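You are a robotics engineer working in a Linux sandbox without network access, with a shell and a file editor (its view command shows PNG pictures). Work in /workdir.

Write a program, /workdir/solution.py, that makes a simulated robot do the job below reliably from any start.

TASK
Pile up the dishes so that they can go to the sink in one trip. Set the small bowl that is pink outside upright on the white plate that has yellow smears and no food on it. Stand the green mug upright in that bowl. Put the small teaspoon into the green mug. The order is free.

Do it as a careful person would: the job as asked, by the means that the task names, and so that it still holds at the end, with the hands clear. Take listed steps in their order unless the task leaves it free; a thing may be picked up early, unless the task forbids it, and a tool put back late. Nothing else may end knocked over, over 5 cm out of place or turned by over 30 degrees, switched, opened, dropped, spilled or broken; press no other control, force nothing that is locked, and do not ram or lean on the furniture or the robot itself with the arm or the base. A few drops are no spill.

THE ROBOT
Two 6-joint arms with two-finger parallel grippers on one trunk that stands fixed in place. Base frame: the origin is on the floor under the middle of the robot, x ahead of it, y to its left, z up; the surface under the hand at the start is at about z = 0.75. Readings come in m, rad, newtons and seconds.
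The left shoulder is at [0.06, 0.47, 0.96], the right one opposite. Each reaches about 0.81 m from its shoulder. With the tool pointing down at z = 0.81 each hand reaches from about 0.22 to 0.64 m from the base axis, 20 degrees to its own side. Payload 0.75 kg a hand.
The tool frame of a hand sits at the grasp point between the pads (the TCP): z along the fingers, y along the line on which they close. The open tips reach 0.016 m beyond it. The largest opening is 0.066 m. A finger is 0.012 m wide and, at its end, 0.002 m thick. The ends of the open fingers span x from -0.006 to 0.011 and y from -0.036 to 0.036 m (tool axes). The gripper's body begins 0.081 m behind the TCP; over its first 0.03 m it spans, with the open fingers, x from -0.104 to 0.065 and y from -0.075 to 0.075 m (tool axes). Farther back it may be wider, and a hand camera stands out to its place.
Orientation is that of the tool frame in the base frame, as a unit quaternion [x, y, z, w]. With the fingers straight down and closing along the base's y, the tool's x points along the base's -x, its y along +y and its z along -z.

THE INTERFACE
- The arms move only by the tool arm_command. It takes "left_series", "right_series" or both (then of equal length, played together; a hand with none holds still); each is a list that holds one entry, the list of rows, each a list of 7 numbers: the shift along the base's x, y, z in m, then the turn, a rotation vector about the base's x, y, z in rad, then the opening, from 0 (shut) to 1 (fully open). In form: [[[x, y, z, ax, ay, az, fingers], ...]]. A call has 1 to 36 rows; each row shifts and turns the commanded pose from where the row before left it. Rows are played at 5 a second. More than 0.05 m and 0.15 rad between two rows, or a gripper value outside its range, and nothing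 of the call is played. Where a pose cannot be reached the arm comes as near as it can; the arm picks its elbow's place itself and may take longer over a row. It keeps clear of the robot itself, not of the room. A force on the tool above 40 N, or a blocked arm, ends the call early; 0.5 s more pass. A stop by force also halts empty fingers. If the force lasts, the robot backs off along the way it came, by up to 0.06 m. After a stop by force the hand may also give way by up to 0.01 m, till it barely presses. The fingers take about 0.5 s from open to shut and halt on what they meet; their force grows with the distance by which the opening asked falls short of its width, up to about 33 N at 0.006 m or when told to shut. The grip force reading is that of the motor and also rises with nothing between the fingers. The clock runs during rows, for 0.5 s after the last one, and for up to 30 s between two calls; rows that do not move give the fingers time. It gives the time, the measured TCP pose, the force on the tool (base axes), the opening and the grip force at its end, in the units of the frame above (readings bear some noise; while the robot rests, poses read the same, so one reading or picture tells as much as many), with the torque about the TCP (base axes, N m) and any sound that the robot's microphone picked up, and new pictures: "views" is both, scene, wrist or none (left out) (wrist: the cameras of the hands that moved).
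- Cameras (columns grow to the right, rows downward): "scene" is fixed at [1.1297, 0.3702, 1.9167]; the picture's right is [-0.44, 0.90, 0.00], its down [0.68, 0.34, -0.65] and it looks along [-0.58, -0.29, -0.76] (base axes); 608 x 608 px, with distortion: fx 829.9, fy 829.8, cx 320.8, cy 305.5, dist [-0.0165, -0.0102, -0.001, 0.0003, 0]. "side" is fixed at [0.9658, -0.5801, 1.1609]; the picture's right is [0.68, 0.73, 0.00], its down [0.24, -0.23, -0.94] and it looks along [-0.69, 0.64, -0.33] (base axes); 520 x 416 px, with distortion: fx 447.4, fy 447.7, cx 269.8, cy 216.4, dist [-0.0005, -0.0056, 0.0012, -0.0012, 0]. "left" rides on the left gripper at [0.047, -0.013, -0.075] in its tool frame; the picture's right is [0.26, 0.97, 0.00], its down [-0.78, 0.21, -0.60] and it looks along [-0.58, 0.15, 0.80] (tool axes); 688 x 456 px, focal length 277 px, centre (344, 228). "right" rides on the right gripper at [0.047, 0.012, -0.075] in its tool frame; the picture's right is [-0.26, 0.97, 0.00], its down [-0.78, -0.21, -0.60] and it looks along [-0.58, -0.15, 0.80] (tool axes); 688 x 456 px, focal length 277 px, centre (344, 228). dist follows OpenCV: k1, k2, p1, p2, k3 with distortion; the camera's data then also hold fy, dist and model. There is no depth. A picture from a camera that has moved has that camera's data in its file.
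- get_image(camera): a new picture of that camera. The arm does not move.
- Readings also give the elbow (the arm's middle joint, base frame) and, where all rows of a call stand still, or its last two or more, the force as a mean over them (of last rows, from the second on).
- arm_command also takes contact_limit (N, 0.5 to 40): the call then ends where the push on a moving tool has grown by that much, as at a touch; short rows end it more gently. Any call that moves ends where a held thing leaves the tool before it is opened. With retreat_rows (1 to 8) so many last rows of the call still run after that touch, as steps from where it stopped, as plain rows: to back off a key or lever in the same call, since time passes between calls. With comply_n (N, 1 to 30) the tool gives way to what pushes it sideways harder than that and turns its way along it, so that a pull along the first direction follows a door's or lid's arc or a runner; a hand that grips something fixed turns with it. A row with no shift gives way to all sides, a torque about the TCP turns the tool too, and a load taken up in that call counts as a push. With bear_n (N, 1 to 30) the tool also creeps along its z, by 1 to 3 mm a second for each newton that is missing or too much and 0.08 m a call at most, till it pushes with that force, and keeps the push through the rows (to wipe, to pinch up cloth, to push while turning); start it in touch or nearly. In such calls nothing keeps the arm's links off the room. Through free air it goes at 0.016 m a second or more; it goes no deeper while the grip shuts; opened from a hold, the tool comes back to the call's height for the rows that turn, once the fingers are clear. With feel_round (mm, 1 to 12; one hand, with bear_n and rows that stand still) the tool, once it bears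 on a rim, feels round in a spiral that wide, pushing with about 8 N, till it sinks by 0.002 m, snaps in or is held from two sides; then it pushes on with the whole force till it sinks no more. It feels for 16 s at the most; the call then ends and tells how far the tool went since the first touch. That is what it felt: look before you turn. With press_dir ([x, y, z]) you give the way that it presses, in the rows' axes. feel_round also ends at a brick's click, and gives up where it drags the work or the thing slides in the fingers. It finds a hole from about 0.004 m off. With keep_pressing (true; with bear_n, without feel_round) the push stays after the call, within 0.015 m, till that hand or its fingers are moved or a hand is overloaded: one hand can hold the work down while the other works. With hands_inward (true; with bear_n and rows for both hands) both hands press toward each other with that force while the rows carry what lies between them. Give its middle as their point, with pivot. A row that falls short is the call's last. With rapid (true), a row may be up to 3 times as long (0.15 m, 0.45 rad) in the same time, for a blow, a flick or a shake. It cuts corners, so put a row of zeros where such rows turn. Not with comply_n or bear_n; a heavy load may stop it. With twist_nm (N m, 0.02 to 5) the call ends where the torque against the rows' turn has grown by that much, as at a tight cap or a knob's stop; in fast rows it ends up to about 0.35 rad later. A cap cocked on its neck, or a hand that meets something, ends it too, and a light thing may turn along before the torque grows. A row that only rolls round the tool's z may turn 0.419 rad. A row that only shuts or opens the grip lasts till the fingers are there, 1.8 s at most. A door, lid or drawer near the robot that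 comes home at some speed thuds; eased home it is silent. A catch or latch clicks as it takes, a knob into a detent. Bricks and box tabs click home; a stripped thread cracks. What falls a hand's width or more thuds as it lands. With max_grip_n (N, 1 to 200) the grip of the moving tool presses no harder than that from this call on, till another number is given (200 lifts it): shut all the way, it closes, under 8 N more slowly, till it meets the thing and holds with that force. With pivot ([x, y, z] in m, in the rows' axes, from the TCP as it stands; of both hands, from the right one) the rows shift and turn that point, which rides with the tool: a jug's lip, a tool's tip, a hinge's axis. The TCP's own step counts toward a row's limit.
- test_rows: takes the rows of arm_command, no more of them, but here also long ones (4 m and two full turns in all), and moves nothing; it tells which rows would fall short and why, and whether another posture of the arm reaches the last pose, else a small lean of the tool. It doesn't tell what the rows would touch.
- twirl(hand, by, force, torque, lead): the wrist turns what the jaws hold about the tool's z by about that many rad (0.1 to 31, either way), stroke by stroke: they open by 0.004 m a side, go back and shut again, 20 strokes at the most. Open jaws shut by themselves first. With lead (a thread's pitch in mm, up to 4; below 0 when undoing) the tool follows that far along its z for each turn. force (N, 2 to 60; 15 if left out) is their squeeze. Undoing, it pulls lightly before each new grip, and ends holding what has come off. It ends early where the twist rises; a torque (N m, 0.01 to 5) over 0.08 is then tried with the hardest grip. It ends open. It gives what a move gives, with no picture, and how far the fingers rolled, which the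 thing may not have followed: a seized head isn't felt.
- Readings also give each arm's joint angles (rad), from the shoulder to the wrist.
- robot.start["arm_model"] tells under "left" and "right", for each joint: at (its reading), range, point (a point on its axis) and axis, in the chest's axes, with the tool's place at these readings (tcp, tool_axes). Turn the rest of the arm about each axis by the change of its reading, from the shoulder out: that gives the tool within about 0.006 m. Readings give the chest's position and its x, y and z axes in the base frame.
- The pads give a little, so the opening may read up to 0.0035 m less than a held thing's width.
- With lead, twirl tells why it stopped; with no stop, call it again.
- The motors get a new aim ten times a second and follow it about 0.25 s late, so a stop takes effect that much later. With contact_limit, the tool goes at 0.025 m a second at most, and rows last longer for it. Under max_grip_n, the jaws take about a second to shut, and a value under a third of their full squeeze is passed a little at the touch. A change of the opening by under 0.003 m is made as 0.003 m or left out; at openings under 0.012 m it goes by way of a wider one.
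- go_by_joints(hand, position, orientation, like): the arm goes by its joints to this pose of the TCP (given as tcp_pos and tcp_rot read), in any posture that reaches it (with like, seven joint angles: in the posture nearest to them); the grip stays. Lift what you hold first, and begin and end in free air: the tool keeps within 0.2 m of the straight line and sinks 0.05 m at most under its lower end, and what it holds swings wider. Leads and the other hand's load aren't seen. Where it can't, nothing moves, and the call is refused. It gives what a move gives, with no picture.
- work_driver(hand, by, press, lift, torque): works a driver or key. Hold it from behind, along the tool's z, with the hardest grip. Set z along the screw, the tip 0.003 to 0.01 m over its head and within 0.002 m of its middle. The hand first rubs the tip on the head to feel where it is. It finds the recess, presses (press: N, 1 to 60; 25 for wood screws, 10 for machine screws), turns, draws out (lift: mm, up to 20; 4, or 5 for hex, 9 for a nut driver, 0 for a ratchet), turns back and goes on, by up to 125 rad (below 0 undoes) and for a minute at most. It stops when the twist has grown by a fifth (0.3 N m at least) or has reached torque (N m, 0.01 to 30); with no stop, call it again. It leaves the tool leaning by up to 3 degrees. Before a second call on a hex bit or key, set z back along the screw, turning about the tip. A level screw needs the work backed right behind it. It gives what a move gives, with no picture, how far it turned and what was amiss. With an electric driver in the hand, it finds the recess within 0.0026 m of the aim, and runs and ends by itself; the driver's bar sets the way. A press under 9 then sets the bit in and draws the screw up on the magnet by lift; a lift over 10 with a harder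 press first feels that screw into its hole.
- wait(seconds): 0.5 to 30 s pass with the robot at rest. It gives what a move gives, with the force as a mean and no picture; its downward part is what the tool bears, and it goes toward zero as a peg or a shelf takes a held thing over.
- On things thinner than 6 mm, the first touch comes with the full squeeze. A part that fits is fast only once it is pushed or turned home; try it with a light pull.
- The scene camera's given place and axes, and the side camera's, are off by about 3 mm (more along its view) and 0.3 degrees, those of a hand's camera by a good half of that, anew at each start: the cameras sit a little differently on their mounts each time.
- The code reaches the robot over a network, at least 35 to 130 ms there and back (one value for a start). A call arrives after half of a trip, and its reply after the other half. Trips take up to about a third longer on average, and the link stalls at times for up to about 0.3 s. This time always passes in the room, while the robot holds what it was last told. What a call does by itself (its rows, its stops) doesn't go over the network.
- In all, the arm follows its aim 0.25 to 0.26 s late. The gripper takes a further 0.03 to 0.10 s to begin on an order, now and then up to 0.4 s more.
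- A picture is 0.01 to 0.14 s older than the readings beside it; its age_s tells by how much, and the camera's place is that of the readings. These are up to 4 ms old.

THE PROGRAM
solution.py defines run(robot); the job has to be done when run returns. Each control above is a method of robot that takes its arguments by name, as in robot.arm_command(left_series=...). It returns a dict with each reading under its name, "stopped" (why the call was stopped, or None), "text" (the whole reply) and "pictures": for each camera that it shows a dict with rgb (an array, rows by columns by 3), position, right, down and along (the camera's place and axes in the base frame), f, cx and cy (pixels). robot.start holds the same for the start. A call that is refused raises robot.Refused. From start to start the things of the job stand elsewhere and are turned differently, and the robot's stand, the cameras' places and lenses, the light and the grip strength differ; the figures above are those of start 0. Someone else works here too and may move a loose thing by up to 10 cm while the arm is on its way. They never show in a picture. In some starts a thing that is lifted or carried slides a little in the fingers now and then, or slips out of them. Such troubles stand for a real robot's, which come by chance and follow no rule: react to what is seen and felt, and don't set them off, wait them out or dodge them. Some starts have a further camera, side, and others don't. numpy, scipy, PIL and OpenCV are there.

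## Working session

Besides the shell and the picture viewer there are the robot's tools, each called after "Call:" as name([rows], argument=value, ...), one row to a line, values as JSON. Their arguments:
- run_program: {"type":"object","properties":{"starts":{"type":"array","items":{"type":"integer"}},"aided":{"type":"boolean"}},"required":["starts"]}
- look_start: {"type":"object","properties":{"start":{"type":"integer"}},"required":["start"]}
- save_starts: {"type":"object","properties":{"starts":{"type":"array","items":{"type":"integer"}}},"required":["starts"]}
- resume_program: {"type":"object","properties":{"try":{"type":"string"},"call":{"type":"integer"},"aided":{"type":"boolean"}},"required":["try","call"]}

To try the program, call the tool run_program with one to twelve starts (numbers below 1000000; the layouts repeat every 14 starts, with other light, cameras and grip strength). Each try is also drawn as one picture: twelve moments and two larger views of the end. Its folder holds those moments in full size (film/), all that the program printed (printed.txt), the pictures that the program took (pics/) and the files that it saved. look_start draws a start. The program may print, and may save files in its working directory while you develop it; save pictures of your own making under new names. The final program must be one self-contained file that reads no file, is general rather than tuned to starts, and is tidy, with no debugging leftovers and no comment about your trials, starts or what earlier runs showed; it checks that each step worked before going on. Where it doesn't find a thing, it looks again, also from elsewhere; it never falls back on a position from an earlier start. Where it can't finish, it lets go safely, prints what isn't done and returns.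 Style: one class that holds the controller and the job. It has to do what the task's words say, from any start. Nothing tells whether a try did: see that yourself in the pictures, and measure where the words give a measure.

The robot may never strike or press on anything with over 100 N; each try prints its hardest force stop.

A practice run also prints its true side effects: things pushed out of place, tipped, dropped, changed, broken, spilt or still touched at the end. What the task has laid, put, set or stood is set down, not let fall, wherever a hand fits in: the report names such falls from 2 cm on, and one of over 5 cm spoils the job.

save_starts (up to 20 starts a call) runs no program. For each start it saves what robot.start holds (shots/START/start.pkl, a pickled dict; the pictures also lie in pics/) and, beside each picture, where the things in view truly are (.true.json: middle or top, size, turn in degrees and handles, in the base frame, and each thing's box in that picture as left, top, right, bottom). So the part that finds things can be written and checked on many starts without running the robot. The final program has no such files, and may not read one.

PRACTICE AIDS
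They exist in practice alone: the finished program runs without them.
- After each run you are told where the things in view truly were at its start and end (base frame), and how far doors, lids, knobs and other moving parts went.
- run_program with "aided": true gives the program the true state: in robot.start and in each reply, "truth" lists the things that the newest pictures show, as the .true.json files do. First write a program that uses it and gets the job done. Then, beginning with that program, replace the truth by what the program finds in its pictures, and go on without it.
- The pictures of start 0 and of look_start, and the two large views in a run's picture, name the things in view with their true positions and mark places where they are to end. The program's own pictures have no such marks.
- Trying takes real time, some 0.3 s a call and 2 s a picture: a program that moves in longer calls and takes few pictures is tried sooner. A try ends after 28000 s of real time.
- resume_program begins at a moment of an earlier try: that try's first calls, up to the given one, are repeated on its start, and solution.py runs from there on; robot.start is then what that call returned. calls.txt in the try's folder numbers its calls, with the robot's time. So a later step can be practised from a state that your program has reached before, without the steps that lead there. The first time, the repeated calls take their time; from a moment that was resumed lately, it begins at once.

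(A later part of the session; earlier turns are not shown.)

```bash
cd /workdir; cat src/b_vision.py
```

```text
# -------------------------------------------------------------------- vision

def project(view, points, camera=None):
    """Pixel columns and rows of base points; far outside for points behind."""
    camera = view.camera if camera is None else camera
    local = (points - camera[..., None, :3, 3]) @ camera[..., :3, :3]
    depth = np.maximum(local[..., 2], 1e-4)
    x, y = local[..., 0] / depth, local[..., 1] / depth
    if view.dist is not None:
        k1, k2, p1, p2, k3 = view.dist
        r2 = np.minimum(x * x + y * y, 2.0)
        k = 1 + r2 * (k1 + r2 * (k2 + r2 * k3))
        x, y = (x * k + 2 * p1 * x * y + p2 * (r2 + 2 * x * x),
                y * k + p1 * (r2 + 2 * y * y) + 2 * p2 * x * y)
    return np.stack([view.fx * x + view.cx - 0.5, view.fy * y + view.cy - 0.5], -1)


def pixel_index(view, pixels):
    """Nearest rows and columns; what lies outside falls on the hidden border."""
    rows, columns = view.clear.shape
    return (np.clip(pixels[..., 1] + 0.5, 0, rows - 1).astype(np.intp),
            np.clip(pixels[..., 0] + 0.5, 0, columns - 1).astype(np.intp))


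def disc(radius):
    return cv2.getStructuringElement(cv2.MORPH_ELLIPSE, (2 * radius + 1,) * 2)


def make_view(picture, cast=None, on_hand=False):
    """A picture with its camera, as colour maps relative to the table's own colour."""
    axes = np.array([picture['right'], picture['down'], picture['along']], float).T
    view = SimpleNamespace(
        camera=pose(picture['position'], Rotation.from_matrix(axes).as_matrix()),
        fx=picture['f'], fy=picture.get('fy', picture['f']), cx=picture['cx'], cy=picture['cy'],
        dist=picture.get('dist'), votes={})
    rgb = cv2.GaussianBlur(np.asarray(picture['rgb'], np.float32), (0, 0), 0.6)
    view.clear = np.zeros(rgb.shape[:2], bool)
    view.clear[2:-2, 2:-2] = True

    index = pixel_index(view, project(view, grid(np.arange(0.24, 0.8, 0.01), np.arange(-0.4, 0.4, 0.01), [TABLE])))
    table = rgb[index][view.clear[index]]
    if len(table) < 200:
        table = rgb.reshape(-1, 3)[::29]
    bright = table.mean(1)
    table = table[bright >= 0.55 * np.percentile(bright, 90)]
    view.cast = np.median(table / (table.mean(1, keepdims=True) + 1e-3), 0) if cast is None else cast
    red, green, blue = cv2.split(rgb / (view.cast * max(np.median(table.mean(1)), 20.0)).astype(np.float32))

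    total = red + green + blue + 0.25
    view.light = (red + green + blue) / 3
    view.maps = {'dark': -0.4 * np.log(total / 3),
                 'pink': np.clip(np.minimum(red + blue - 2 * green, 2 * (red - green)) / total, 0, 1),
                 'green': np.clip((green - np.maximum(red, blue)) / total, 0, 1),
                 'yellow': (np.minimum(red, green) - blue) / total,
                 'brown': np.minimum(red - green, green - blue) / total,
                 'teal': (np.minimum(green, blue) - red) / total}
    view.painted = {'pink': view.maps['pink'] > 0.08, 'green': view.maps['green'] > 0.06}
    black = (view.light < 0.3) & ~view.painted['pink'] & ~view.painted['green']
    if on_hand:
        # The fingers reach no higher into the picture than this.
        black[:int(view.cy - 0.34 * view.fy)] = False
    black = cv2.morphologyEx(black.astype(np.uint8), cv2.MORPH_OPEN, disc(3))
    _, labels, sizes, _ = cv2.connectedComponentsWithStats(black)
    robot = sizes[:, cv2.CC_STAT_AREA] > 4000
    robot[labels[~view.clear]], robot[0] = True, False
    view.clear &= cv2.dilate(robot[labels].astype(np.uint8), disc(3)) == 0
    view.open_to = {'pink': view.clear & ~view.painted['green'], 'green': view.clear & ~view.painted['pink']}
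    view.open_to['dark'] = view.open_to['pink'] & view.open_to['green']
    return view


def behind(view, things, margin=2):
    """The view without the pixels that these round things cover."""
    free = np.ones_like(view.clear)
    for name, frame in things.items():
        free &= ~silhouette(view, name, frame, margin)
    return SimpleNamespace(**{**vars(view), 'open_to': {colour: mask & free for colour, mask in view.open_to.items()}})


def edge_votes(view, colour, slack):
    """Per direction (16) and pixel: does the colour rise that way within `slack` pixels?"""
    if (colour, slack) not in view.votes:
        across = cv2.Sobel(view.maps[colour], cv2.CV_32F, 1, 0) / 4
        down = cv2.Sobel(view.maps[colour], cv2.CV_32F, 0, 1) / 4
        size = np.hypot(across, down) + 1e-6
        low, high = (0.03, 0.09) if colour == 'dark' else (0.012, 0.035)
        strength = np.clip((size - low) / (high - low), 0, 1) * view.clear
        layers = []
        for angle in circle(16):
            agreement = (across * np.float32(np.cos(angle)) + down * np.float32(np.sin(angle))) / size
            layer = strength * np.clip((agreement - 0.85) / 0.1, 0, 1)
            layers.append(cv2.dilate((255 * layer).astype(np.uint8), disc(slack)))
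        view.votes[colour, slack] = np.stack(layers)
    return view.votes[colour, slack]


def rim_points(name, count):
    return ROUND[name].ring * heading(circle(count)) + ROUND[name].rim * UP


def outward(pixels):
    """Normals of a projected rim that is seen from its open side."""
    along = np.roll(pixels, -1, -2) - np.roll(pixels, 1, -2)
    return unit(np.stack([-along[..., 1], along[..., 0]], -1))


def wall_points(name, count):
    """Points on the coloured outside, and their normals."""
    height, radius = ROUND[name].wall.T
    around = heading(circle(count))[:, None]
    normals = unit(around - np.gradient(radius, height)[:, None] * UP)
    return (radius[:, None] * around + height[:, None] * UP).reshape(-1, 3), normals.reshape(-1, 3)


def rim_votes(view, name, frames, slack, camera, count):
    """For points round a rim: whether its edge shows there, whether they are in sight, and their pixels."""
    shape = ROUND[name]
    pixels = project(view, placed(frames, rim_points(name, count)), camera)
    normals, index = outward(pixels), pixel_index(view, pixels)
    direction = np.round(np.arctan2(normals[..., 1], normals[..., 0]) * 8 / np.pi).astype(np.intp) % 16
    layers = edge_votes(view, shape.colour, slack)
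    votes = layers[(direction, *index)]
    if name == 'cup':
        votes = np.maximum(votes, layers[((direction + 8) % 16, *index)])
    return votes / 255, view.open_to[shape.colour][index], pixels


def evidence(view, name, frames, slack, camera=None, count=32):
    """How well a view bears out a round thing at these poses: about 0.5 and more
    where it is, 0 where it is out of sight, below 0 where it is not."""
    shape = ROUND[name]
    camera = view.camera if camera is None else camera
    open_to = view.open_to[shape.colour]
    eye = np.einsum('...ji,...j->...i', frames[..., :3, :3], camera[..., :3, 3] - frames[..., :3, 3])
    sees_inside = eye[..., 2] > shape.rim
    votes, in_sight, _ = rim_votes(view, name, frames, slack, camera, count)
    score = sees_inside * (in_sight * (votes - 0.3)).mean(-1)
    if shape.wall is None:
        return score

    painted = view.painted[shape.colour]
    index = pixel_index(view, project(view, placed(frames, rim_points(name, 12) * (0.8, 0.8, 1)), camera))
    score = score - sees_inside * painted[index].mean(-1)
    points, normals = wall_points(name, count // 2)
    facing = np.maximum((unit(eye[..., None, :] - points) * normals).sum(-1) - 0.2, 0)
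    index = pixel_index(view, project(view, placed(frames, points), camera))
    agreed = (facing * open_to[index] * (2 * painted[index] - 1)).sum(-1)
    return score + 0.6 * agreed / (facing.sum(-1) + 0.01 * len(points))


def outline(view, name, frame, camera, count=96):
    """Points of a thing that show as edges, and the way in which its colour rises there."""
    shape = ROUND[name]
    points = rim_points(name, count)
    normals = outward(project(view, placed(frame, points), camera))
    if (camera[:3, 3] - frame[:3, 3]) @ frame[:3, 2] < shape.rim:
        points, normals = points[:0], normals[:0]
    if shape.wall is None:
        return points, normals
    wall = wall_points(name, 60)[0]
    pixels = np.clip(project(view, placed(frame, wall), camera), -1e4, 1e4).astype(np.float32)
    hull = cv2.convexHull(pixels, returnPoints=False)[:, 0]
    points, normals = [points], [normals]
    for first, second in zip(hull, np.roll(hull, -1)):
        along = pixels[second] - pixels[first]
        if min(wall[first, 2], wall[second, 2]) < shape.wall[-1, 0]:
            pieces = int(np.linalg.norm(wall[second] - wall[first]) / 0.004) + 1
            points.append(wall[first] + (np.arange(pieces)[:, None] + 0.5) / pieces * (wall[second] - wall[first]))
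            normals.append(np.tile(unit(np.array([-along[1], along[0]])), (pieces, 1)))
    return np.concatenate(points), np.concatenate(normals)


def edge_offsets(view, colour, pixels, normals, reach):
    """How far along the normals the real edges lie, in pixels, with weights."""
    steps = np.arange(-reach - 1, reach + 1.01, 0.25)
    line = np.clip(pixels[:, None] + steps[:, None] * normals[:, None], -9, 9999)
    profile = map_coordinates(view.maps[colour], [line[..., 1], line[..., 0]], order=1)
    rise, steps = profile[:, 8:] - profile[:, :-8], steps[4:-4]
    best = (np.minimum(rise, 0.1) * np.exp(-0.5 * (steps / reach) ** 2) + rise).argmax(1)
    each = np.arange(len(pixels))
    usable = view.open_to[colour][pixel_index(view, line[each, best + 4])] & (best > 0) & (best < len(steps) - 1)
    return steps[best], usable * np.clip((rise[each, best] - 0.015) / 0.05, 0, 1)


def fit_outlines(sightings, start, information, reaches=(7, 5, 4, 3, 2, 2)):
    """Robust least squares on the things' edges; gives the unknowns and their covariance.

    sightings(x) lists (view, name, thing's pose, camera's pose) for the unknowns
    x, which have a prior of zero with the given information matrix.
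    """
    x = np.array(start, float)
    for reach in reaches:
        seen = sightings(x)
        outlines = [outline(*sighting) for sighting in seen]

        def drawn(changed):
            return [project(view, placed(frame, points), camera)
                    for (view, _, frame, camera), (points, _) in zip(changed, outlines)]

        pixels = drawn(seen)
        found = [edge_offsets(view, ROUND[name].colour, at, normals, reach)
                 for (view, name, _, _), at, (_, normals) in zip(seen, pixels, outlines)]
        offsets, weights = (np.concatenate(part) for part in zip(*found))
        pixels, normals = np.concatenate(pixels), np.concatenate([normals for _, normals in outlines])
        slopes = np.array([((np.concatenate(drawn(sightings(x + change))) - pixels) * normals).sum(1) / 1e-5
                           for change in 1e-5 * np.eye(len(x))]).T * (weights > 0)[:, None]
        step = np.zeros(len(x))
        for spread in np.array([1.0, 0.8, 0.6, 0.6, 0.6]) * reach:
            trust = 0.15 * weights / (1 + ((offsets - slopes @ step) / spread) ** 2) ** 2
            total = slopes.T @ (slopes * trust[:, None]) + information
            step = np.linalg.solve(total, slopes.T @ (trust * offsets) - information @ x)
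        x += step
    return x, np.linalg.inv(total)


def peaks(frames, scores, least, distance, most=6):
    """The best scoring poses that lie at least `distance` apart."""
    found, scores = [], scores.copy()
    while len(found) < most and scores.max() >= least:
        best = scores.argmax()
        found.append((frames[best], scores[best]))
        scores[apart(frames, frames[best]) < distance] = -np.inf
    return found


def best_poses(view, name, frames, step):
    """Those of the poses, about `step` apart, that a view bears out best."""
    distance = np.linalg.norm(view.camera[:3, 3] - frames[:, :3, 3].mean(0) - ROUND[name].rim * UP)
    slack = int(np.clip(np.round(0.75 * step * view.fx / distance), 2, 7))
    scores = [evidence(view, name, part, slack) for part in np.array_split(frames, len(frames) // 4000 + 1)]
    return peaks(frames, np.concatenate(scores), 0.15, ROUND[name].radius)


def refined(view, name, frame, freedom):
    """A pose fitted to one view, within the given spreads, and its evidence."""
    change, _ = fit_outlines(lambda x: [(view, name, nudged(frame, x), view.camera)], np.zeros(6),
                             np.diag(1 / np.square(freedom)), (5, 3, 2))
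    frame = nudged(frame, change)
    return frame, evidence(view, name, frame, 2, count=80)


def plate_marks(view, frame):
    """How yellow a plate's smears are, and what share of its well is covered by food."""
    spots = grid(*[np.arange(-0.085, 0.086, 0.003)] * 2)
    radius = np.linalg.norm(spots, axis=1)
    index = pixel_index(view, project(view, placed(frame, np.c_[spots, np.interp(radius, (0.05, 0.07), (0.008, 0.025))])))
    shown = view.open_to['dark'][index] & (view.maps['teal'][index] < 0.04)
    yellow = view.maps['yellow'][index][shown & (radius < 0.085)]
    brown = view.maps['brown'][index][shown & (radius < 0.055)]
    if len(yellow) < 1200 or len(brown) < 400:
        return 0.0, 0.0
    return np.percentile(yellow, 90) - np.percentile(yellow, 30), np.mean(brown > 0.05)


def silhouette(view, name, frame, margin=0):
    """The pixels that a round thing covers, without any handle."""
    shape = ROUND[name]
    points = rim_points(name, 40) * (shape.radius / shape.ring, shape.radius / shape.ring, 1)
    points = np.r_[points, points * (1, 1, 0.5) if shape.wall is None else wall_points(name, 40)[0]]
    pixels = project(view, placed(frame, points))
    mask = np.zeros(view.clear.shape, np.uint8)
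    if np.abs(pixels).max() < 2e4:
        cv2.fillConvexPoly(mask, cv2.convexHull(np.round(pixels).astype(np.int32)), 1)
    return cv2.dilate(mask, disc(margin)) > 0


def handle_evidence(view, frame):
    """For each of 72 turns of the mug about its axis, how well a view shows the handle there."""
    points = placed(frame @ pose(rotation=about('z', circle(72))), np.insert(HANDLE, 1, 0.0, axis=1))
    index = pixel_index(view, project(view, points))
    telling = view.open_to['green'] & ~silhouette(view, 'mug', frame, 2)
    return (telling[index] * (2 * view.painted['green'][index] - 1)).mean(-1)


def spoon_points(along, across, margin=0.0):
    """Points of the spoon: `across` runs from -1 to 1 over its width plus a margin."""
    along, across = grid(along, across).T
    half = np.interp(along, SPOON[:, 0], SPOON[:, 1]) + margin
    return np.c_[along, across * half, np.interp(along, SPOON[:, 0], SPOON[:, 2])]


def spoon_evidence(view, frames, grain, slack=0, head_only=False):
    """How well a view shows glinting metal against a plain ground at these poses (up to 1).

    `grain` is the number of pixels over which a sharp edge changes.
    """
    shade = view.maps['dark']
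    if ('metal', grain, slack) not in view.votes:
        view.votes['metal', grain, slack] = (cv2.dilate(shade, disc(slack)),
                                             cv2.morphologyEx(shade, cv2.MORPH_GRADIENT, disc(grain)))
    darkest, glint = view.votes['metal', grain, slack]

    def at(points):
        return pixel_index(view, project(view, placed(frames, points)))

    ring = SPOON_HEAD + 0.031 * heading(circle(12))
    ground = at(ring if head_only else np.r_[spoon_points(np.arange(-0.07, 0.071, 0.014), (-1, 1), 0.010),
                                             spoon_points((-0.080, 0.079), (-1, 0, 1))])
    level = np.median(shade[ground], -1)[..., None]

    def odd(values):
        return np.clip((np.abs(values - level) - 0.05) / 0.11, 0, 1)

    def metal(index):
        shown = view.open_to['dark'][index]
        return (odd(darkest[index]) * shown).mean(-1) * np.clip(glint[index] * shown / 0.12, 0, 1).mean(-1)

    clutter = np.where(view.open_to['dark'][ground], odd(shade[ground]), 0.6).mean(-1)
    head = metal(at(spoon_points(np.arange(0.032, 0.068, 0.008), (-0.75, 0, 0.75))))
    if head_only:
        return head - 1.3 * clutter
    return np.sqrt(head * metal(at(spoon_points(np.arange(-0.067, 0.026, 0.005), (-0.5, 0.5))))) - 1.3 * clutter


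def find_spoons(view, area):
    """Spoon-like poses on the table within an area, with their evidence, best first."""
    head = pose(-SPOON_HEAD * (1, 0, 0))
    spots = pose(grid(np.arange(*area[0], 0.006), np.arange(*area[1], 0.006), [TABLE]))
    distance = np.linalg.norm(view.camera[:3, 3] - spots[:, :3, 3].mean(0))
    grain = int(np.clip(np.round(0.0025 * view.fx / distance), 2, 6))
    found = []
    for spot, _ in peaks(spots, spoon_evidence(view, spots @ head, grain, 1, head_only=True), 0.1, 0.02, most=10):
        moves = grid(*[(-0.005, 0.0, 0.005)] * 2, [0.0], [0.0], [0.0], circle(90))
        frames = nudged(spot, moves) @ head
        frame = frames[spoon_evidence(view, frames, grain, grain).argmax()]
        for step in (0.002, 0.001):
            moves = grid(*[np.arange(-2, 3) * step] * 2, [0.0], [0.0], [0.0], np.arange(-2, 3) * step * 15)
            scores = spoon_evidence(view, nudged(frame, moves), grain)
            frame = nudged(frame, moves[np.argsort(scores)[-6:]].mean(0))
        found.append((frame, scores.max()))
    return sorted(found, key=lambda item: -item[1])


def edges_along(view, pixels, along, slack):
    """The votes for edges that run the given way at these pixels: those that darken to one side, and to the other."""
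    direction = np.round(np.arctan2(along[..., 0], -along[..., 1]) * 8 / np.pi).astype(np.intp) % 8
    layers, index = edge_votes(view, 'dark', slack), pixel_index(view, pixels)
    return layers[(direction, *index)] / 255, layers[(direction + 8, *index)] / 255


def spoon_edges(view, frames, slack):
    """For the spoon at these poses, the pixels of its outline that show as a sharp edge, and those in sight."""
    corners = np.r_[SPOON, SPOON[-2::-1] * (1, -1, 1)]
    way = np.r_[0.0, np.cumsum(np.linalg.norm(np.diff(corners, axis=0), axis=1))]
    points = np.stack([np.interp(np.arange(0, way[-1], 0.003), way, values) for values in corners.T], -1)
    pixels = project(view, placed(frames, points))
    along = np.roll(pixels, -1, -2) - np.roll(pixels, 1, -2)
    lengths = np.linalg.norm(along, axis=-1).clip(0, 30) / 2 * view.open_to['dark'][pixel_index(view, pixels)]
    return (lengths * np.maximum(*edges_along(view, pixels, along, slack))).sum(-1), lengths.sum(-1)


def searched(score, start, covariance):
    """The best scoring values within a prior, found by ever narrower sampling round the best so far."""
    random, root = np.random.default_rng(0), np.linalg.cholesky(covariance)
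    best = np.zeros((1, len(start)))
    for scale, slack, count in ((1.3, 7, 2400), (0.5, 4, 900), (0.3, 4, 500), (0.17, 2, 400), (0.09, 2, 400)):
        steps = scale * random.standard_normal((count, len(start)))
        tries = np.r_[best, best[random.integers(len(best), size=count)] + steps]
        best = tries[np.argsort(0.005 * np.square(tries).sum(1) - score(start + tries @ root.T, slack))[:16]]
    return start + root @ best[:4].mean(0)


def best_pose(score, frames, spreads):
    """The best scoring of the poses frames(x), for unknowns x with these spreads."""
    return frames(searched(lambda x, slack: score(frames(x), slack), np.zeros(len(spreads)), np.diag(np.square(spreads))))


def fitted_spoon(view, frame, spreads):
    """The spoon's pose near a guess as a close view shows it, or None if its outline does not show."""
    def score(frames, slack):
        shown, in_sight = spoon_edges(view, frames, slack)
        return (shown - 0.5 * in_sight) / 400

    frame = best_pose(score, lambda x: frame @ stepped(x), spreads)
    shown, in_sight = spoon_edges(view, frame, 2)
    return frame if shown > max(0.7 * in_sight, 180) else None


def spoon_stands_in(view, mug):
    """Whether, seen from above, a thin strip runs from the mug's floor up across its plain inside."""
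    side, aside, back = grid(circle(90), np.arange(-0.018, 0.019, 0.006), (0.01, 0.025)).T
    tips = aside[:, None] * heading(side + np.pi / 2) - back[:, None] * heading(side) + ROUND['mug'].floor * UP
    rims = 0.033 * heading(side) + ROUND['mug'].height * UP
    pixels = project(view, placed(mug, tips[:, None] + np.linspace(0.4, 0.95, 24)[:, None] * (rims - tips)[:, None]))
    along = pixels[:, -1:] - pixels[:, :1]
    strips = np.minimum(*edges_along(view, pixels, along, 4)).mean(1)
    return (strips * (np.linalg.norm(along[:, 0], axis=1) > 25)).max() > 0.45


def shows(view, name, frame, slack=3):
    """Whether a view bears out a round thing at this pose, as far as it is in sight."""
    votes, in_sight, pixels = rim_votes(view, name, frame, slack, view.camera, 120)
    lengths = in_sight * np.linalg.norm(np.roll(pixels, 1, 0) - pixels, axis=1).clip(0, 30)
    return (lengths @ votes > max(120, 0.5 * lengths.sum())
            or evidence(view, name, frame, slack, count=80) > max(0.08, 0.35 * in_sight.mean()))


def on_level(area, step, height=TABLE):
    return pose(grid(np.arange(*area[0], step), np.arange(*area[1], step), [height]))


def around(frame, reach):
    return [(middle - reach, middle + reach) for middle in frame[:2, 3]]


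def find_round(view, name, area, height=TABLE):
    """Poses of round things of a kind that stand in an area, with their evidence, best first."""
    found = [refined(view, name, frame, LEVEL) for frame, _ in best_poses(view, name, on_level(area, 0.005, height), 0.005)]
    return sorted(found, key=lambda item: -item[1])


def find_jugs(view):
    """Places on the table above which a tall teal body shows."""
    spots = on_level(WORK_AREA, 0.015)
    body = np.concatenate([0.04 * heading(circle(6)) + height * UP for height in (0.0, 0.04, 0.08, 0.12)])
    index = pixel_index(view, project(view, placed(spots, body)))
    teal = (view.maps['teal'][index] > 0.05) & ~view.painted['green'][index]
    scores = np.where(view.clear[index], 2.0 * teal - 1, 0).mean(-1)
    return [frame for frame, _ in peaks(spots, scores, 0.3, 0.15, most=2)]
```

```bash
cd /workdir; cat src/c_arms.py
```

```text
# ---------------------------------------------------------------------- arms

SHOULDER = {'left': np.array([0.06, 0.47, 0.96]), 'right': np.array([0.06, -0.47, 0.96])}
UPPER_ARM, FOREARM, HAND, FULL_GAP = np.array([0.0595, 0.0, 0.3]), 0.3, 0.2, 0.066
CAMERA = np.array([0.047, 0.0, -0.075])
PARKED = np.array([0.0, -0.55, 1.95, 0.0, 1.74, 0.0])


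def forward(hand, joints):
    """Tool poses from the angles of waist, shoulder, elbow, forearm, wrist and hand."""
    waist, shoulder, elbow, roll, wrist, spin = np.moveaxis(joints, -1, 0)
    forearm = about('z', waist) @ about('y', shoulder + elbow)
    tool = forearm @ about('z', roll) @ about('y', wrist) @ about('z', spin)
    return pose(SHOULDER[hand] + about('z', waist) @ about('y', shoulder) @ UPPER_ARM
                + FOREARM * forearm[..., 2] + HAND * tool[..., 2], tool)


def inverse(hand, tools):
    """Joint angles for tool poses, with the elbow up and the wrist bent down."""
    x, y, z = np.moveaxis(tools[..., :3, 3] - HAND * tools[..., :3, 2] - SHOULDER[hand], -1, 0)
    upper = np.linalg.norm(UPPER_ARM)
    span = np.clip(np.sqrt(x * x + y * y + z * z), 0.05, upper + FOREARM - 0.001)
    waist, slope = np.arctan2(y, x), np.arctan2(np.hypot(x, y), z)
    shoulder = (slope - np.arccos((upper ** 2 + span ** 2 - FOREARM ** 2) / (2 * upper * span))
                - np.arctan2(UPPER_ARM[0], UPPER_ARM[2]))
    forearm = slope + np.arccos((FOREARM ** 2 + span ** 2 - upper ** 2) / (2 * FOREARM * span))
    rest = np.swapaxes(about('z', waist) @ about('y', forearm), -1, -2) @ tools[..., :3, :3]
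    return np.stack([waist, shoulder, forearm - shoulder, np.arctan2(rest[..., 1, 2], rest[..., 0, 2]),
                     np.arccos(np.clip(rest[..., 2, 2], -1, 1)), np.arctan2(rest[..., 2, 1], -rest[..., 2, 0])], -1)


def wrist_reach(joints):
    """Level distance of the wrist from the shoulder."""
    shoulder, elbow = joints[..., 1], joints[..., 2]
    return UPPER_ARM[0] * np.cos(shoulder) + UPPER_ARM[2] * np.sin(shoulder) + FOREARM * np.sin(shoulder + elbow)


def strain(joints):
    """How near postures come to the arm's limits: 0 is easy, 1 is the most to be planned for."""
    waist, shoulder, elbow, roll, wrist, spin = np.moveaxis(joints, -1, 0)
    measures = ((np.abs(waist), 1.3, 1.7), (shoulder, 1.05, 1.18), (elbow, 0.8, 0.42), (np.abs(roll), 2.0, 2.7),
                (wrist, 0.6, 0.28), (wrist, 1.85, 2.05), (np.abs(spin), 2.3, 2.8), (wrist_reach(joints), 0.24, 0.17))
    return np.max([(value - easy) / (most - easy) for value, easy, most in measures], 0).clip(0)


def stretch(joints):
    """0 for a bent arm, 1 and more for one so straight that it is clumsy and its friction reads as a large force."""
    return np.maximum(1.0 - joints[..., 2], 0.0) / 0.4


def lead(joints, sliding):
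    """How far the motors' aim lies beyond the joints, against sag and against
    friction in the way (-1 to 1) in which each joint last slid."""
    reach = wrist_reach(joints)
    beyond = np.array([0.004, 0.002, 0.005, 0.003, 0.003, 0.003]) * sliding
    beyond[..., 1] += reach * (0.028 * sliding[..., 1] - 0.05)
    return beyond


def paced(hand, path, speed):
    """A joint path cut into steps of up to `speed` metres that begin and end gently."""
    steps = np.maximum(np.linalg.norm(np.diff(forward(hand, path)[:, :3, 3], axis=0), axis=1),
                       0.25 * np.abs(np.diff(path, axis=0)).max(1))
    way = np.r_[0.0, np.cumsum(steps * (1 + stretch(path[1:]) ** 2))]
    time = np.linspace(0, 1, int(1.5 * way[-1] / speed) + 3)
    return np.stack([np.interp(way[-1] * time ** 2 * (3 - 2 * time), way, joint) for joint in path.T], -1)


def straight(start, goal, count=12):
    """Poses on the straight way from one pose to another."""
    change = np.r_[goal[:3, 3] - start[:3, 3], turn_between(start, goal)]
    return nudged(start, np.linspace(0, 1, count)[:, None] * change)


# ------------------------------------------------------------ room and grasps

# The hand as points of the tool frame: its body with camera and wrist, and its fingers.
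BODY = np.r_[grid(np.linspace(-0.104, 0.065, 5), np.linspace(-0.075, 0.075, 5), [-0.081]),
             grid((-0.104, 0.075), (-0.075, 0.075), [-0.115]), grid([0.06], (-0.03, 0.03), [-0.062]),
             grid((-0.05, 0.05), (-0.05, 0.05), [-0.2])]
FINGERS = np.r_[grid((-0.007, 0.007), (-0.025, 0.025), [0.016]), grid((-0.013, 0.013), (-0.036, 0.036), [-0.02]),
                grid((-0.02, 0.02), (-0.05, 0.05), [-0.055])]
TIPS = grid((-0.004, 0.004), (-0.5, 0.5), [0.016])
# Obstacles are upright cylinders: x, y, radius and height of the top.
TABLE_TOP = np.array([[0.0, 0.0, 9.0, TABLE]])
MAST = np.array([[0.0, 0.0, 0.07, 2.0]])
SUPPORT = {'bowl': 'plate', 'mug': 'bowl', 'spoon': 'mug'}
MOST_MOVES = 12
HOLDING_GAP = 0.0007
HOVER = {'bowl': 0.05, 'mug': 0.05, 'spoon': 0.028}
OPEN_GAP = {'bowl': 0.05, 'mug': 0.042, 'spoon': 0.034}


def cylinders(name, frame):
    """A thing as obstacles."""
    if name == 'spoon':
        parts = np.array([[along, 0.0, 0.014, 0.012] for along in (-0.06, -0.03, 0.0, 0.03, 0.058)])
    else:
        parts = np.array([[0.0, 0.0, ROUND[name].height, ROUND[name].radius]] + [[0.06, 0.0, 0.088, 0.018]] * (name == 'mug'))
    tops = placed(frame, parts[:, :3])
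    return np.c_[tops[:, :2], parts[:, 3], tops[:, 2]]


def underside(name):
    """Points of a thing that meet an obstacle first."""
    if name == 'spoon':
        return spoon_points(SPOON[:, 0], (-1, 1))
    wall = wall_points(name, 14)[0].reshape(14, -1, 3)[:, ::3].reshape(-1, 3)
    return np.r_[wall, np.insert(HANDLE[3:], 1, 0.0, axis=1)] if name == 'mug' else wall


def gaps(points, obstacles):
    """How far points lie beside and above each obstacle."""
    beside = np.hypot(points[..., None, 0] - obstacles[:, 0], points[..., None, 1] - obstacles[:, 1]) - obstacles[:, 2]
    return beside, points[..., None, 2] - obstacles[:, 3]


def clearance(points, obstacles):
    return np.maximum(*gaps(points, obstacles)).min((-2, -1))


def rise_over(points, obstacles, margin):
    """How far each set of points has to rise to clear the obstacles by a margin."""
    beside, above = gaps(points, obstacles)
    return np.where(beside < margin, margin - above, 0.0).max((-2, -1)).clip(0)


def ramped(rises, positions, slope=1.5):
    """Rises along a way, begun and ended early enough to be taken at a slope."""
    way = np.r_[0.0, np.cumsum(np.linalg.norm(np.diff(positions, axis=0), axis=1))]
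    return (rises - slope * np.abs(way[:, None] - way)).max(1)


def grasps(name):
    """Ways to pinch a thing, as tool poses in its frame, and what each costs."""
    down = pose(rotation=about('y', np.pi))
    if name == 'spoon':
        along, roll, pitch, flip = grid((-0.05, -0.034, -0.005, 0.045), np.radians([-20, -10, 0, 10, 20]),
                                        np.radians(np.arange(-45, 46, 9)), (0.0, np.pi)).T
        tools = (pose(along[:, None] * (1, 0, 0) + 0.002 * UP, about('x', roll) @ about('y', pitch) @ about('z', flip))
                 @ down @ pose((0.0, 0.0, -0.016)))
        return tools, (pitch / 0.8) ** 2 + (roll / 0.2) ** 2 + np.interp(along, (-0.05, -0.034, 0.045), (1.5, 0.0, 4.0))
    slants = np.radians([10, 20, 30, 35, 40, 45, 50, 54])
    side, pitch, flip = grid(circle(24) if name == 'bowl' else circle(24)[4:-3], np.r_[0, slants, -slants], (0.0, np.pi)).T
    # The more the fingers slant along the curved wall, the less deep they can lie flat on it.
    lean, deepest = (np.radians(20), 0.014) if name == 'bowl' else (0.0, 0.02)
    depth = np.minimum(deepest, np.interp(np.degrees(np.abs(pitch)), (25, 40, 50, 55), (0.02, 0.013, 0.007, 0.005)))
    rim = pose((ROUND[name].radius - 0.002, 0.0, ROUND[name].height), about('y', lean) @ about('z', np.pi / 2))
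    tools = pose(rotation=about('z', side)) @ rim @ pose(-depth[:, None] * UP, about('y', pitch) @ about('z', flip)) @ down
    return tools, (pitch / 0.7) ** 2 + (pitch / 0.7) ** 8


def raised(tools, distance):
    """Tool poses moved upward within the plane between the pads."""
    closing = tools[..., :3, 1]
    return shifted(tools, distance * unit(UP - closing * closing[..., 2:]))


def standing_off(tools):
    """Where the hand stands to look at what it is about to take or has let go."""
    return shifted(raised(tools, 0.03), -0.04 * tools[..., :3, 2])


def resting_poses(name, support):
    """The poses in which a thing may be left on or in its support."""
    turns = pose(support[:3, 3] + ROUND[SUPPORT[name]].floor * support[:3, 2], about('z', circle(24)))
    if name != 'spoon':
        # The mug's handle reaches over the bowl's rim, so the mug stands a little off the middle.
        return turns @ pose((-0.008 * (name == 'mug'), 0.0, 0.0))
    leans = np.radians([-18, 18])
    head_down = pose(np.c_[0.01 * np.sign(leans), 0 * leans, 0 * leans], about('y', np.pi / 2 - leans))
    return (turns[:, None] @ head_down @ pose(-SPOON[-1] * (1, 0, 1))).reshape(-1, 4, 4)
```

```bash
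cd /workdir; sed -n 1,330p src/d_job.py
```

```text
# ------------------------------------------------------------------- the job

class DishPiler:
    """Sees the dishes, moves the arms and does the job.

    A step that does not go as expected raises RuntimeError; the hand then lets
    go safely and the job goes on from a fresh look at the table.
    """

    def __init__(self, robot):
        self.robot = robot
        self.joints, self.gap = {}, {}
        self.take_readings(robot.start)
        self.sliding = {hand: np.zeros(6) for hand in HANDS}
        self.beyond = {hand: lead(self.joints[hand], self.sliding[hand]) for hand in HANDS}
        self.opening = {hand: 1.0 for hand in HANDS}
        # Where each tool truly is beside its reading, how sure that is, and in which posture it was found.
        self.error = {hand: np.r_[-0.006 * UP, 0.0, 0.0, 0.0] for hand in HANDS}
        self.doubt = {hand: np.diag(np.square([0.008] * 3 + [0.04] * 3)) for hand in HANDS}
        self.checked_at = dict(self.joints)
        self.checks = {hand: [(self.joints[hand], self.error[hand], self.doubt[hand])] for hand in HANDS}
        self.casts = {}
        self.things = {}
        self.clutter = MAST
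        self.handle_votes = np.zeros(72)
        self.held = None
        self.spoon_put = False
        self.false_spoons = []

    # ---- motion

    def take_readings(self, reply):
        for hand, side in zip(HANDS, (-1, 1)):
            self.joints[hand] = np.array(reply[hand + '_joint angles'])[[0, 1, 3, 4, 5, 6]] * (side, 1, 1, side, 1, side)
            self.gap[hand] = reply[hand + '_finger_gap']

    def tool(self, hand):
        return nudged(forward(hand, self.joints[hand]), self.error[hand])

    def solve(self, hand, tools):
        return inverse(hand, nudged(tools, -self.error[hand]))

    def send(self, hand, moves, openings=None):
        """Play rows. False if they were cut short by the friction of a stretched arm."""
        rows = np.c_[moves, np.full(len(moves), self.opening[hand]) if openings is None else openings]
        for part in np.array_split(rows, (len(rows) + 35) // 36):
            reply = self.robot.arm_command(**{hand + '_series': [part.tolist()]})
            self.take_readings(reply)
            if reply['stopped']:
                self.beyond[hand] = np.zeros(6)
                if 'force' in reply['stopped'] and stretch(self.joints[hand]) > 0:
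                    return False
                raise RuntimeError(f'the {hand} arm was stopped: {reply["stopped"]}')
        return True

    def set_gap(self, hand, gap):
        """Open or shut the fingers gently."""
        for _ in range(3):
            self.opening[hand] = gap / FULL_GAP
            openings = np.linspace(min(self.gap[hand] / FULL_GAP, 1.0), self.opening[hand], 5)[[1, 2, 3, 4, 4]]
            if self.send(hand, np.zeros((5, 6)), openings):
                return
        raise RuntimeError(f'the {hand} fingers are held up')

    def follow(self, hand, path, speed):
        """Go along a joint path, with the aim ahead of the joints by their sag and friction."""
        for _ in range(8):
            path = paced(hand, np.vstack([self.joints[hand], path]), speed)
            sliding = [self.sliding[hand]]
            for step in np.diff(path, axis=0):
                sliding.append(np.clip(sliding[-1] + step / 0.002, -1, 1))
            beyond = np.vstack([self.beyond[hand], lead(path, np.array(sliding))[1:]])
            self.sliding[hand], self.beyond[hand] = sliding[-1], beyond[-1]
            aims = forward(hand, path + beyond)
            moves = np.c_[np.diff(aims[:, :3, 3], axis=0), turn_between(aims[:-1], aims[1:])]
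            pieces = np.maximum(np.linalg.norm(moves[:, :3], axis=1) / 0.048,
                                np.linalg.norm(moves[:, 3:], axis=1) / 0.145).astype(int) + 1
            if self.send(hand, np.repeat(moves / pieces[:, None], pieces, axis=0)):
                return
            path = path[np.linalg.norm(path[:-1] - self.joints[hand], axis=1).argmin() + 1:]
        raise RuntimeError(f'the {hand} arm is held up')

    def settle(self, hand, goal, tolerance=0.003):
        tolerance += 0.003 * stretch(self.joints[hand])
        for _ in range(3):
            tool = self.tool(hand)
            if max(np.linalg.norm(goal[:3, 3] - tool[:3, 3]), 0.12 * np.linalg.norm(turn_between(tool, goal))) < tolerance:
                return
            errors = self.solve(hand, goal) - self.joints[hand]
            self.follow(hand, self.joints[hand] + errors * (np.abs(errors) > 0.002), 0.015)

    def smooth(self, path):
        return strain(path).max() < 1.25 and np.abs(np.diff(path, axis=0)).max() < 0.6

    def glide(self, hand, goal, speed=0.015, tolerance=0.003):
        """Move the tool along a straight line."""
        path = self.solve(hand, straight(self.tool(hand), goal))
        if not self.smooth(path):
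            raise RuntimeError(f'the {hand} arm cannot go straight there')
        self.follow(hand, path, speed)
        self.settle(hand, goal, tolerance)

    def travel(self, hand, goal):
        """Swing to a posture, raised by the shoulder over all that stands on the table."""
        path = np.linspace(self.joints[hand], goal, 40)
        points = np.r_[BODY, FINGERS]
        obstacles = np.r_[self.obstacles()[1:], TABLE_TOP]
        if self.held:
            points = np.r_[points, placed(self.held.pose, underside(self.held.name))]
        else:
            obstacles[-1, 3] += 0.1
        tools = forward(hand, path)
        far = (np.linalg.norm(tools[:, :3, 3] - tools[[0, -1], None, :3, 3], axis=-1).max(1) > 0.05).any()
        lifted = path.copy()
        for _ in range(4 * far):
            tools = nudged(forward(hand, lifted), self.error[hand])
            rises = ramped(rise_over(placed(tools, points), obstacles, 0.04), tools[:, :3, 3])
            lifted[:, 1] -= rises / np.maximum(np.linalg.norm((tools[:, :3, 3] - SHOULDER[hand])[:, :2], axis=1), 0.3)
        self.follow(hand, np.vstack([lifted, goal]), 0.02 if self.held else 0.04)

    def swing(self, hand, goal):
        """Travel to a tool pose, going by the check of the hand that was made in the most similar posture."""
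        joints = self.solve(hand, goal)
        self.checked_at[hand], self.error[hand], self.doubt[hand] = min(
            self.checks[hand][1:] or self.checks[hand], key=lambda check: np.linalg.norm(check[0] - joints))
        self.travel(hand, self.solve(hand, goal))

    def park(self, hand):
        if np.abs(self.joints[hand] - PARKED).max() > 0.1:
            self.travel(hand, PARKED)

    def land(self, hand, expected, beyond):
        """Lower the tool in short steps till it is borne, or is `beyond` the height at which it should be.
        The push that builds up is taken off again. Gives how far above that height the tool ends."""
        heights = [self.tool(hand)[2, 3]]
        while heights[-1] > expected - beyond:
            self.follow(hand, self.solve(hand, shifted(self.tool(hand), -0.004 * UP)), 0.01)
            heights.append(self.tool(hand)[2, 3])
            steps = 2 if heights[-1] < expected + 0.007 else 4
            if len(heights) > steps and (sunk := heights[-1 - steps] - heights[-1]) < 0.0015 * steps:
                self.send(hand, np.r_[(0.004 * steps - sunk) * UP, 0.0, 0.0, 0.0][None])
                break
        return heights[-1] - expected

    # ---- seeing

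    def snap(self, camera):
        view = make_view(self.robot.get_image(camera=camera)['pictures'][camera], self.casts.get(camera), camera in HANDS)
        self.casts[camera] = view.cast
        if camera in HANDS:
            view.mount = np.linalg.inv(forward(camera, self.joints[camera])) @ view.camera
            view.camera = self.tool(camera) @ view.mount
        return view

    def standing(self):
        """The round things that are not in the hand, uppermost first."""
        return {name: self.things[name] for name in ('mug', 'bowl', 'plate')
                if name in self.things and not (self.held and self.held.name == name)}

    def stacked(self, name):
        support = self.standing().get(SUPPORT.get(name))
        return support is not None and name in self.things and apart(self.things[name], support) < 0.05

    def uncovered(self, view, name):
        """A view without what stands or is held in front of a round thing."""
        order = ['mug', 'bowl', 'plate']
        if self.held and self.held.name in order:
            order.insert(0, order.pop(order.index(self.held.name)))
        return behind(view, {other: self.things[other] for other in order[:order.index(name)] if other in self.things})

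    def freedom(self, name, spread):
        """Spreads of a standing thing's pose; a mug in the bowl may lean."""
        if name == 'mug' and self.stacked(name):
            return np.array([spread, spread, 0.002, 0.08, 0.08, 1e-5])
        return np.array([spread, spread, 1e-5, 1e-5, 1e-5, 1e-5])

    def relocate(self, view, name, area, least):
        """Search an area for a round thing and note its place; False if it does not show there."""
        view = self.uncovered(view, name)
        found = [frame for frame, score in find_round(view, name, area) if score > least]
        if name == 'plate' and not self.stacked('bowl'):
            found = [frame for frame in found for yellow, food in [plate_marks(view, frame)] if yellow > 0.02 and food < 0.1]
        if not found:
            return False
        known = self.things.get(name, found[0])
        if name == 'mug' and apart(known, found[0]) > 0.01:
            self.handle_votes[:] = 0.0
        self.things[name] = found[0] @ pose(rotation=about('z', yaw_of(known) - yaw_of(found[0])))
        return True

    def rest_on_support(self, view, name):
        """Slide a thing along the line of sight to the height of what it stands on, and fit it there."""
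        frame, view = self.things[name], self.uncovered(view, name)
        support = self.things[SUPPORT[name]] if self.stacked(name) else None
        height = TABLE if support is None else support[2, 3] + ROUND[SUPPORT[name]].floor
        sight = view.camera[:3, 3] - frame[:3, 3]
        frame = shifted(frame, sight * (height - frame[2, 3]) / sight[2])
        if name == 'mug' and support is not None:
            middle = pose((*support[:2, 3], height + 0.04), frame[:3, :3])
            frame = best_pose(lambda frames, slack: 2 * evidence(view, name, frames, (slack + 1) // 2),
                              lambda x: nudged(middle, x) @ pose(-0.04 * UP), (0.012, 0.012, 0.002, 0.2, 0.2, 1e-5))
        self.things[name] = refined(view, name, frame, self.freedom(name, 0.01))[0]

    def note_handle(self, view):
        """Turn the mug's frame toward where the views so far show its handle."""
        votes = self.handle_votes + handle_evidence(view, self.things['mug'])
        best = sum(np.roll(votes, step) for step in (-1, 0, 0, 1)).argmax()
        self.handle_votes = np.roll(votes, -best)
        self.things['mug'] = self.things['mug'] @ pose(rotation=about('z', circle(72)[best]))

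    def note_spoon(self, view, area):
        """Note the most spoon-like thing in an area that has not turned out to be something else."""
        for frame, score in find_spoons(behind(view, self.standing(), 4), area):
            if score > 0.5 and all(np.abs(frame - false).max() > 0.15 or apart(frame, false) > 0.01 for false in self.false_spoons):
                self.things['spoon'] = self.spoon_found = frame
                return True
        return False

    def survey(self):
        """Find everything on the table with both arms out of the way."""
        for hand in HANDS:
            self.park(hand)
        view = self.snap('scene')
        for name in ('mug', 'bowl', 'plate'):
            known = self.things.get(name)
            if known is not None and self.relocate(view, name, around(known, 0.04), 0.15):
                continue
            if not self.relocate(view, name, WORK_AREA, 0.2):
                self.things.pop(name, None)
        for name in reversed(self.standing()):
            self.rest_on_support(view, name)
        if 'mug' in self.things:
            self.note_handle(view)

        free = behind(view, self.standing(), 4)
        plates = [frame for frame, score in find_round(free, 'plate', WORK_AREA) if score > 0.2]
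        free = behind(free, {'plate': frame for frame in plates}, 5)
        cups = [frame for frame, score in find_round(free, 'cup', WORK_AREA) if score > 0.4]
        self.clutter = np.array([MAST[0]] + [[*frame[:2, 3], radius, TABLE + height] for frames, radius, height in (
            (plates, 0.1, 0.045), (cups, 0.05, 0.1), (find_jugs(view), 0.1, 0.24)) for frame in frames])
        self.things.pop('spoon', None)
        self.note_spoon(free, SPOON_AREA)

    def look(self, hand):
        """Fit the hand's true pose, what it holds and what stands around to the scene
        picture and the hand's own. Gives, for each camera, the round things it bears out."""
        scene, wrist = self.snap('scene'), self.snap(hand)
        read, mount = forward(hand, self.joints[hand]), wrist.mount
        moved = np.abs(self.joints[hand] - self.checked_at[hand]).max()
        doubt = self.doubt[hand] + np.diag(np.square([min(0.001 + 0.006 * moved, 0.006)] * 3
                                                     + [min(0.01 + 0.03 * moved, 0.035)] * 3))
        error, held = self.error[hand], self.held if self.held and self.held.name in ROUND else None

        background = wrist
        if held:
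            in_hand = np.diag(np.square([0.004, 0.002, 0.004, 0.08, 0.08, 0.05]))
            slide = searched(lambda x, slack: evidence(wrist, held.name, nudged(np.eye(4), x) @ held.pose, slack, mount),
                             np.zeros(6), in_hand)
            self.things[held.name] = nudged(read, error) @ nudged(np.eye(4), slide) @ held.pose
            background = behind(wrist, {held.name: self.things[held.name]}, 4)

        for name, frame in self.standing().items():
            if not shows(self.uncovered(scene, name), name, frame) and self.relocate(scene, name, around(frame, 0.13), 0.3):
                self.rest_on_support(scene, name)
        standing = self.standing()

        def agreement(errors, slack):
            cameras = nudged(read, errors) @ mount
            return sum(evidence(background, name, np.broadcast_to(frame, cameras.shape), slack, cameras)
                       for name, frame in standing.items())

        found = searched(agreement, error, doubt)
        wrist.camera = nudged(read, found) @ mount
        names = list(standing) + ([held.name] if held else [])
        if held:
            self.things[held.name] = nudged(read, found) @ nudged(np.eye(4), slide) @ held.pose

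        def sightings():
            views = [(camera, name, self.uncovered(view, name)) for camera, view in (('scene', scene), (hand, wrist)) for name in names]
            return [(camera, name, view) for camera, name, view in views if shows(view, name, self.things[name], slack=4)]

        seen = sightings()

        def state(x):
            tool = nudged(read, error + x[:6])
            frames = {name: nudged(frame, x[6 + 6 * i:12 + 6 * i]) for i, (name, frame) in enumerate(standing.items())}
            if held:
                frames[held.name] = tool @ nudged(np.eye(4), x[-6:]) @ held.pose
            return frames, {'scene': scene.camera, hand: tool @ mount}

        def drawn(x):
            frames, cameras = state(x)
            return [(view, name, frames[name], cameras[camera]) for camera, name, view in seen]

        priors = [doubt] + [np.diag(self.freedom(name, 0.003) ** 2) for name in standing] + ([in_hand] if held else [])
        x = np.r_[found - error, np.zeros(6 * len(standing)), slide if held else []]
        if seen:
            x, covariance = fit_outlines(drawn, x, np.linalg.inv(block_diag(*priors)), (5, 4, 3, 2, 2))
            frames, cameras = state(x)
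            self.things.update(frames)
            if any(camera == hand and name in standing for camera, name, _ in seen):
                self.checks[hand].append((self.joints[hand], error + x[:6], covariance[:6, :6]))
            self.checked_at[hand], self.error[hand], self.doubt[hand] = self.joints[hand], error + x[:6], covariance[:6, :6]
            if held:
                held.pose = nudged(np.eye(4), x[-6:]) @ held.pose
        wrist.camera = self.tool(hand) @ mount
        seen = sightings()
        if 'mug' in standing and (hand, 'mug') in [sighting[:2] for sighting in seen]:
            self.note_handle(wrist)
        return SimpleNamespace(scene=scene, wrist=wrist, anywhere={name for _, name, _ in seen},
                               in_wrist={name for camera, name, _ in seen if camera == hand})

    # ---- planning

    def obstacles(self, *leave_out):
        leave_out += (self.held.name,) if self.held else ()
        return np.concatenate([self.clutter] + [cylinders(name, frame) for name, frame in self.things.items()
                                                if name not in leave_out])

    def hold_costs(self, hand, name, frames, holds, most=1.0):
        """What it costs to hold a thing at each of these poses in each of these ways; inf where it can't be."""
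        tools = frames[:, None] @ holds
        rise = 0.1 * (frames[:, None, 2, 0] < -0.5) + 0.06 + 0.03 * (name == 'mug')
        stages = np.stack([tools, standing_off(tools), shifted(tools, rise[..., None] * UP)])
        joints = self.solve(hand, stages)
        strains = strain(joints).max(0)
        usable = (strains < most) & (np.ptp(joints, axis=0).max(-1) < 1.0)
        if name == 'spoon':
```

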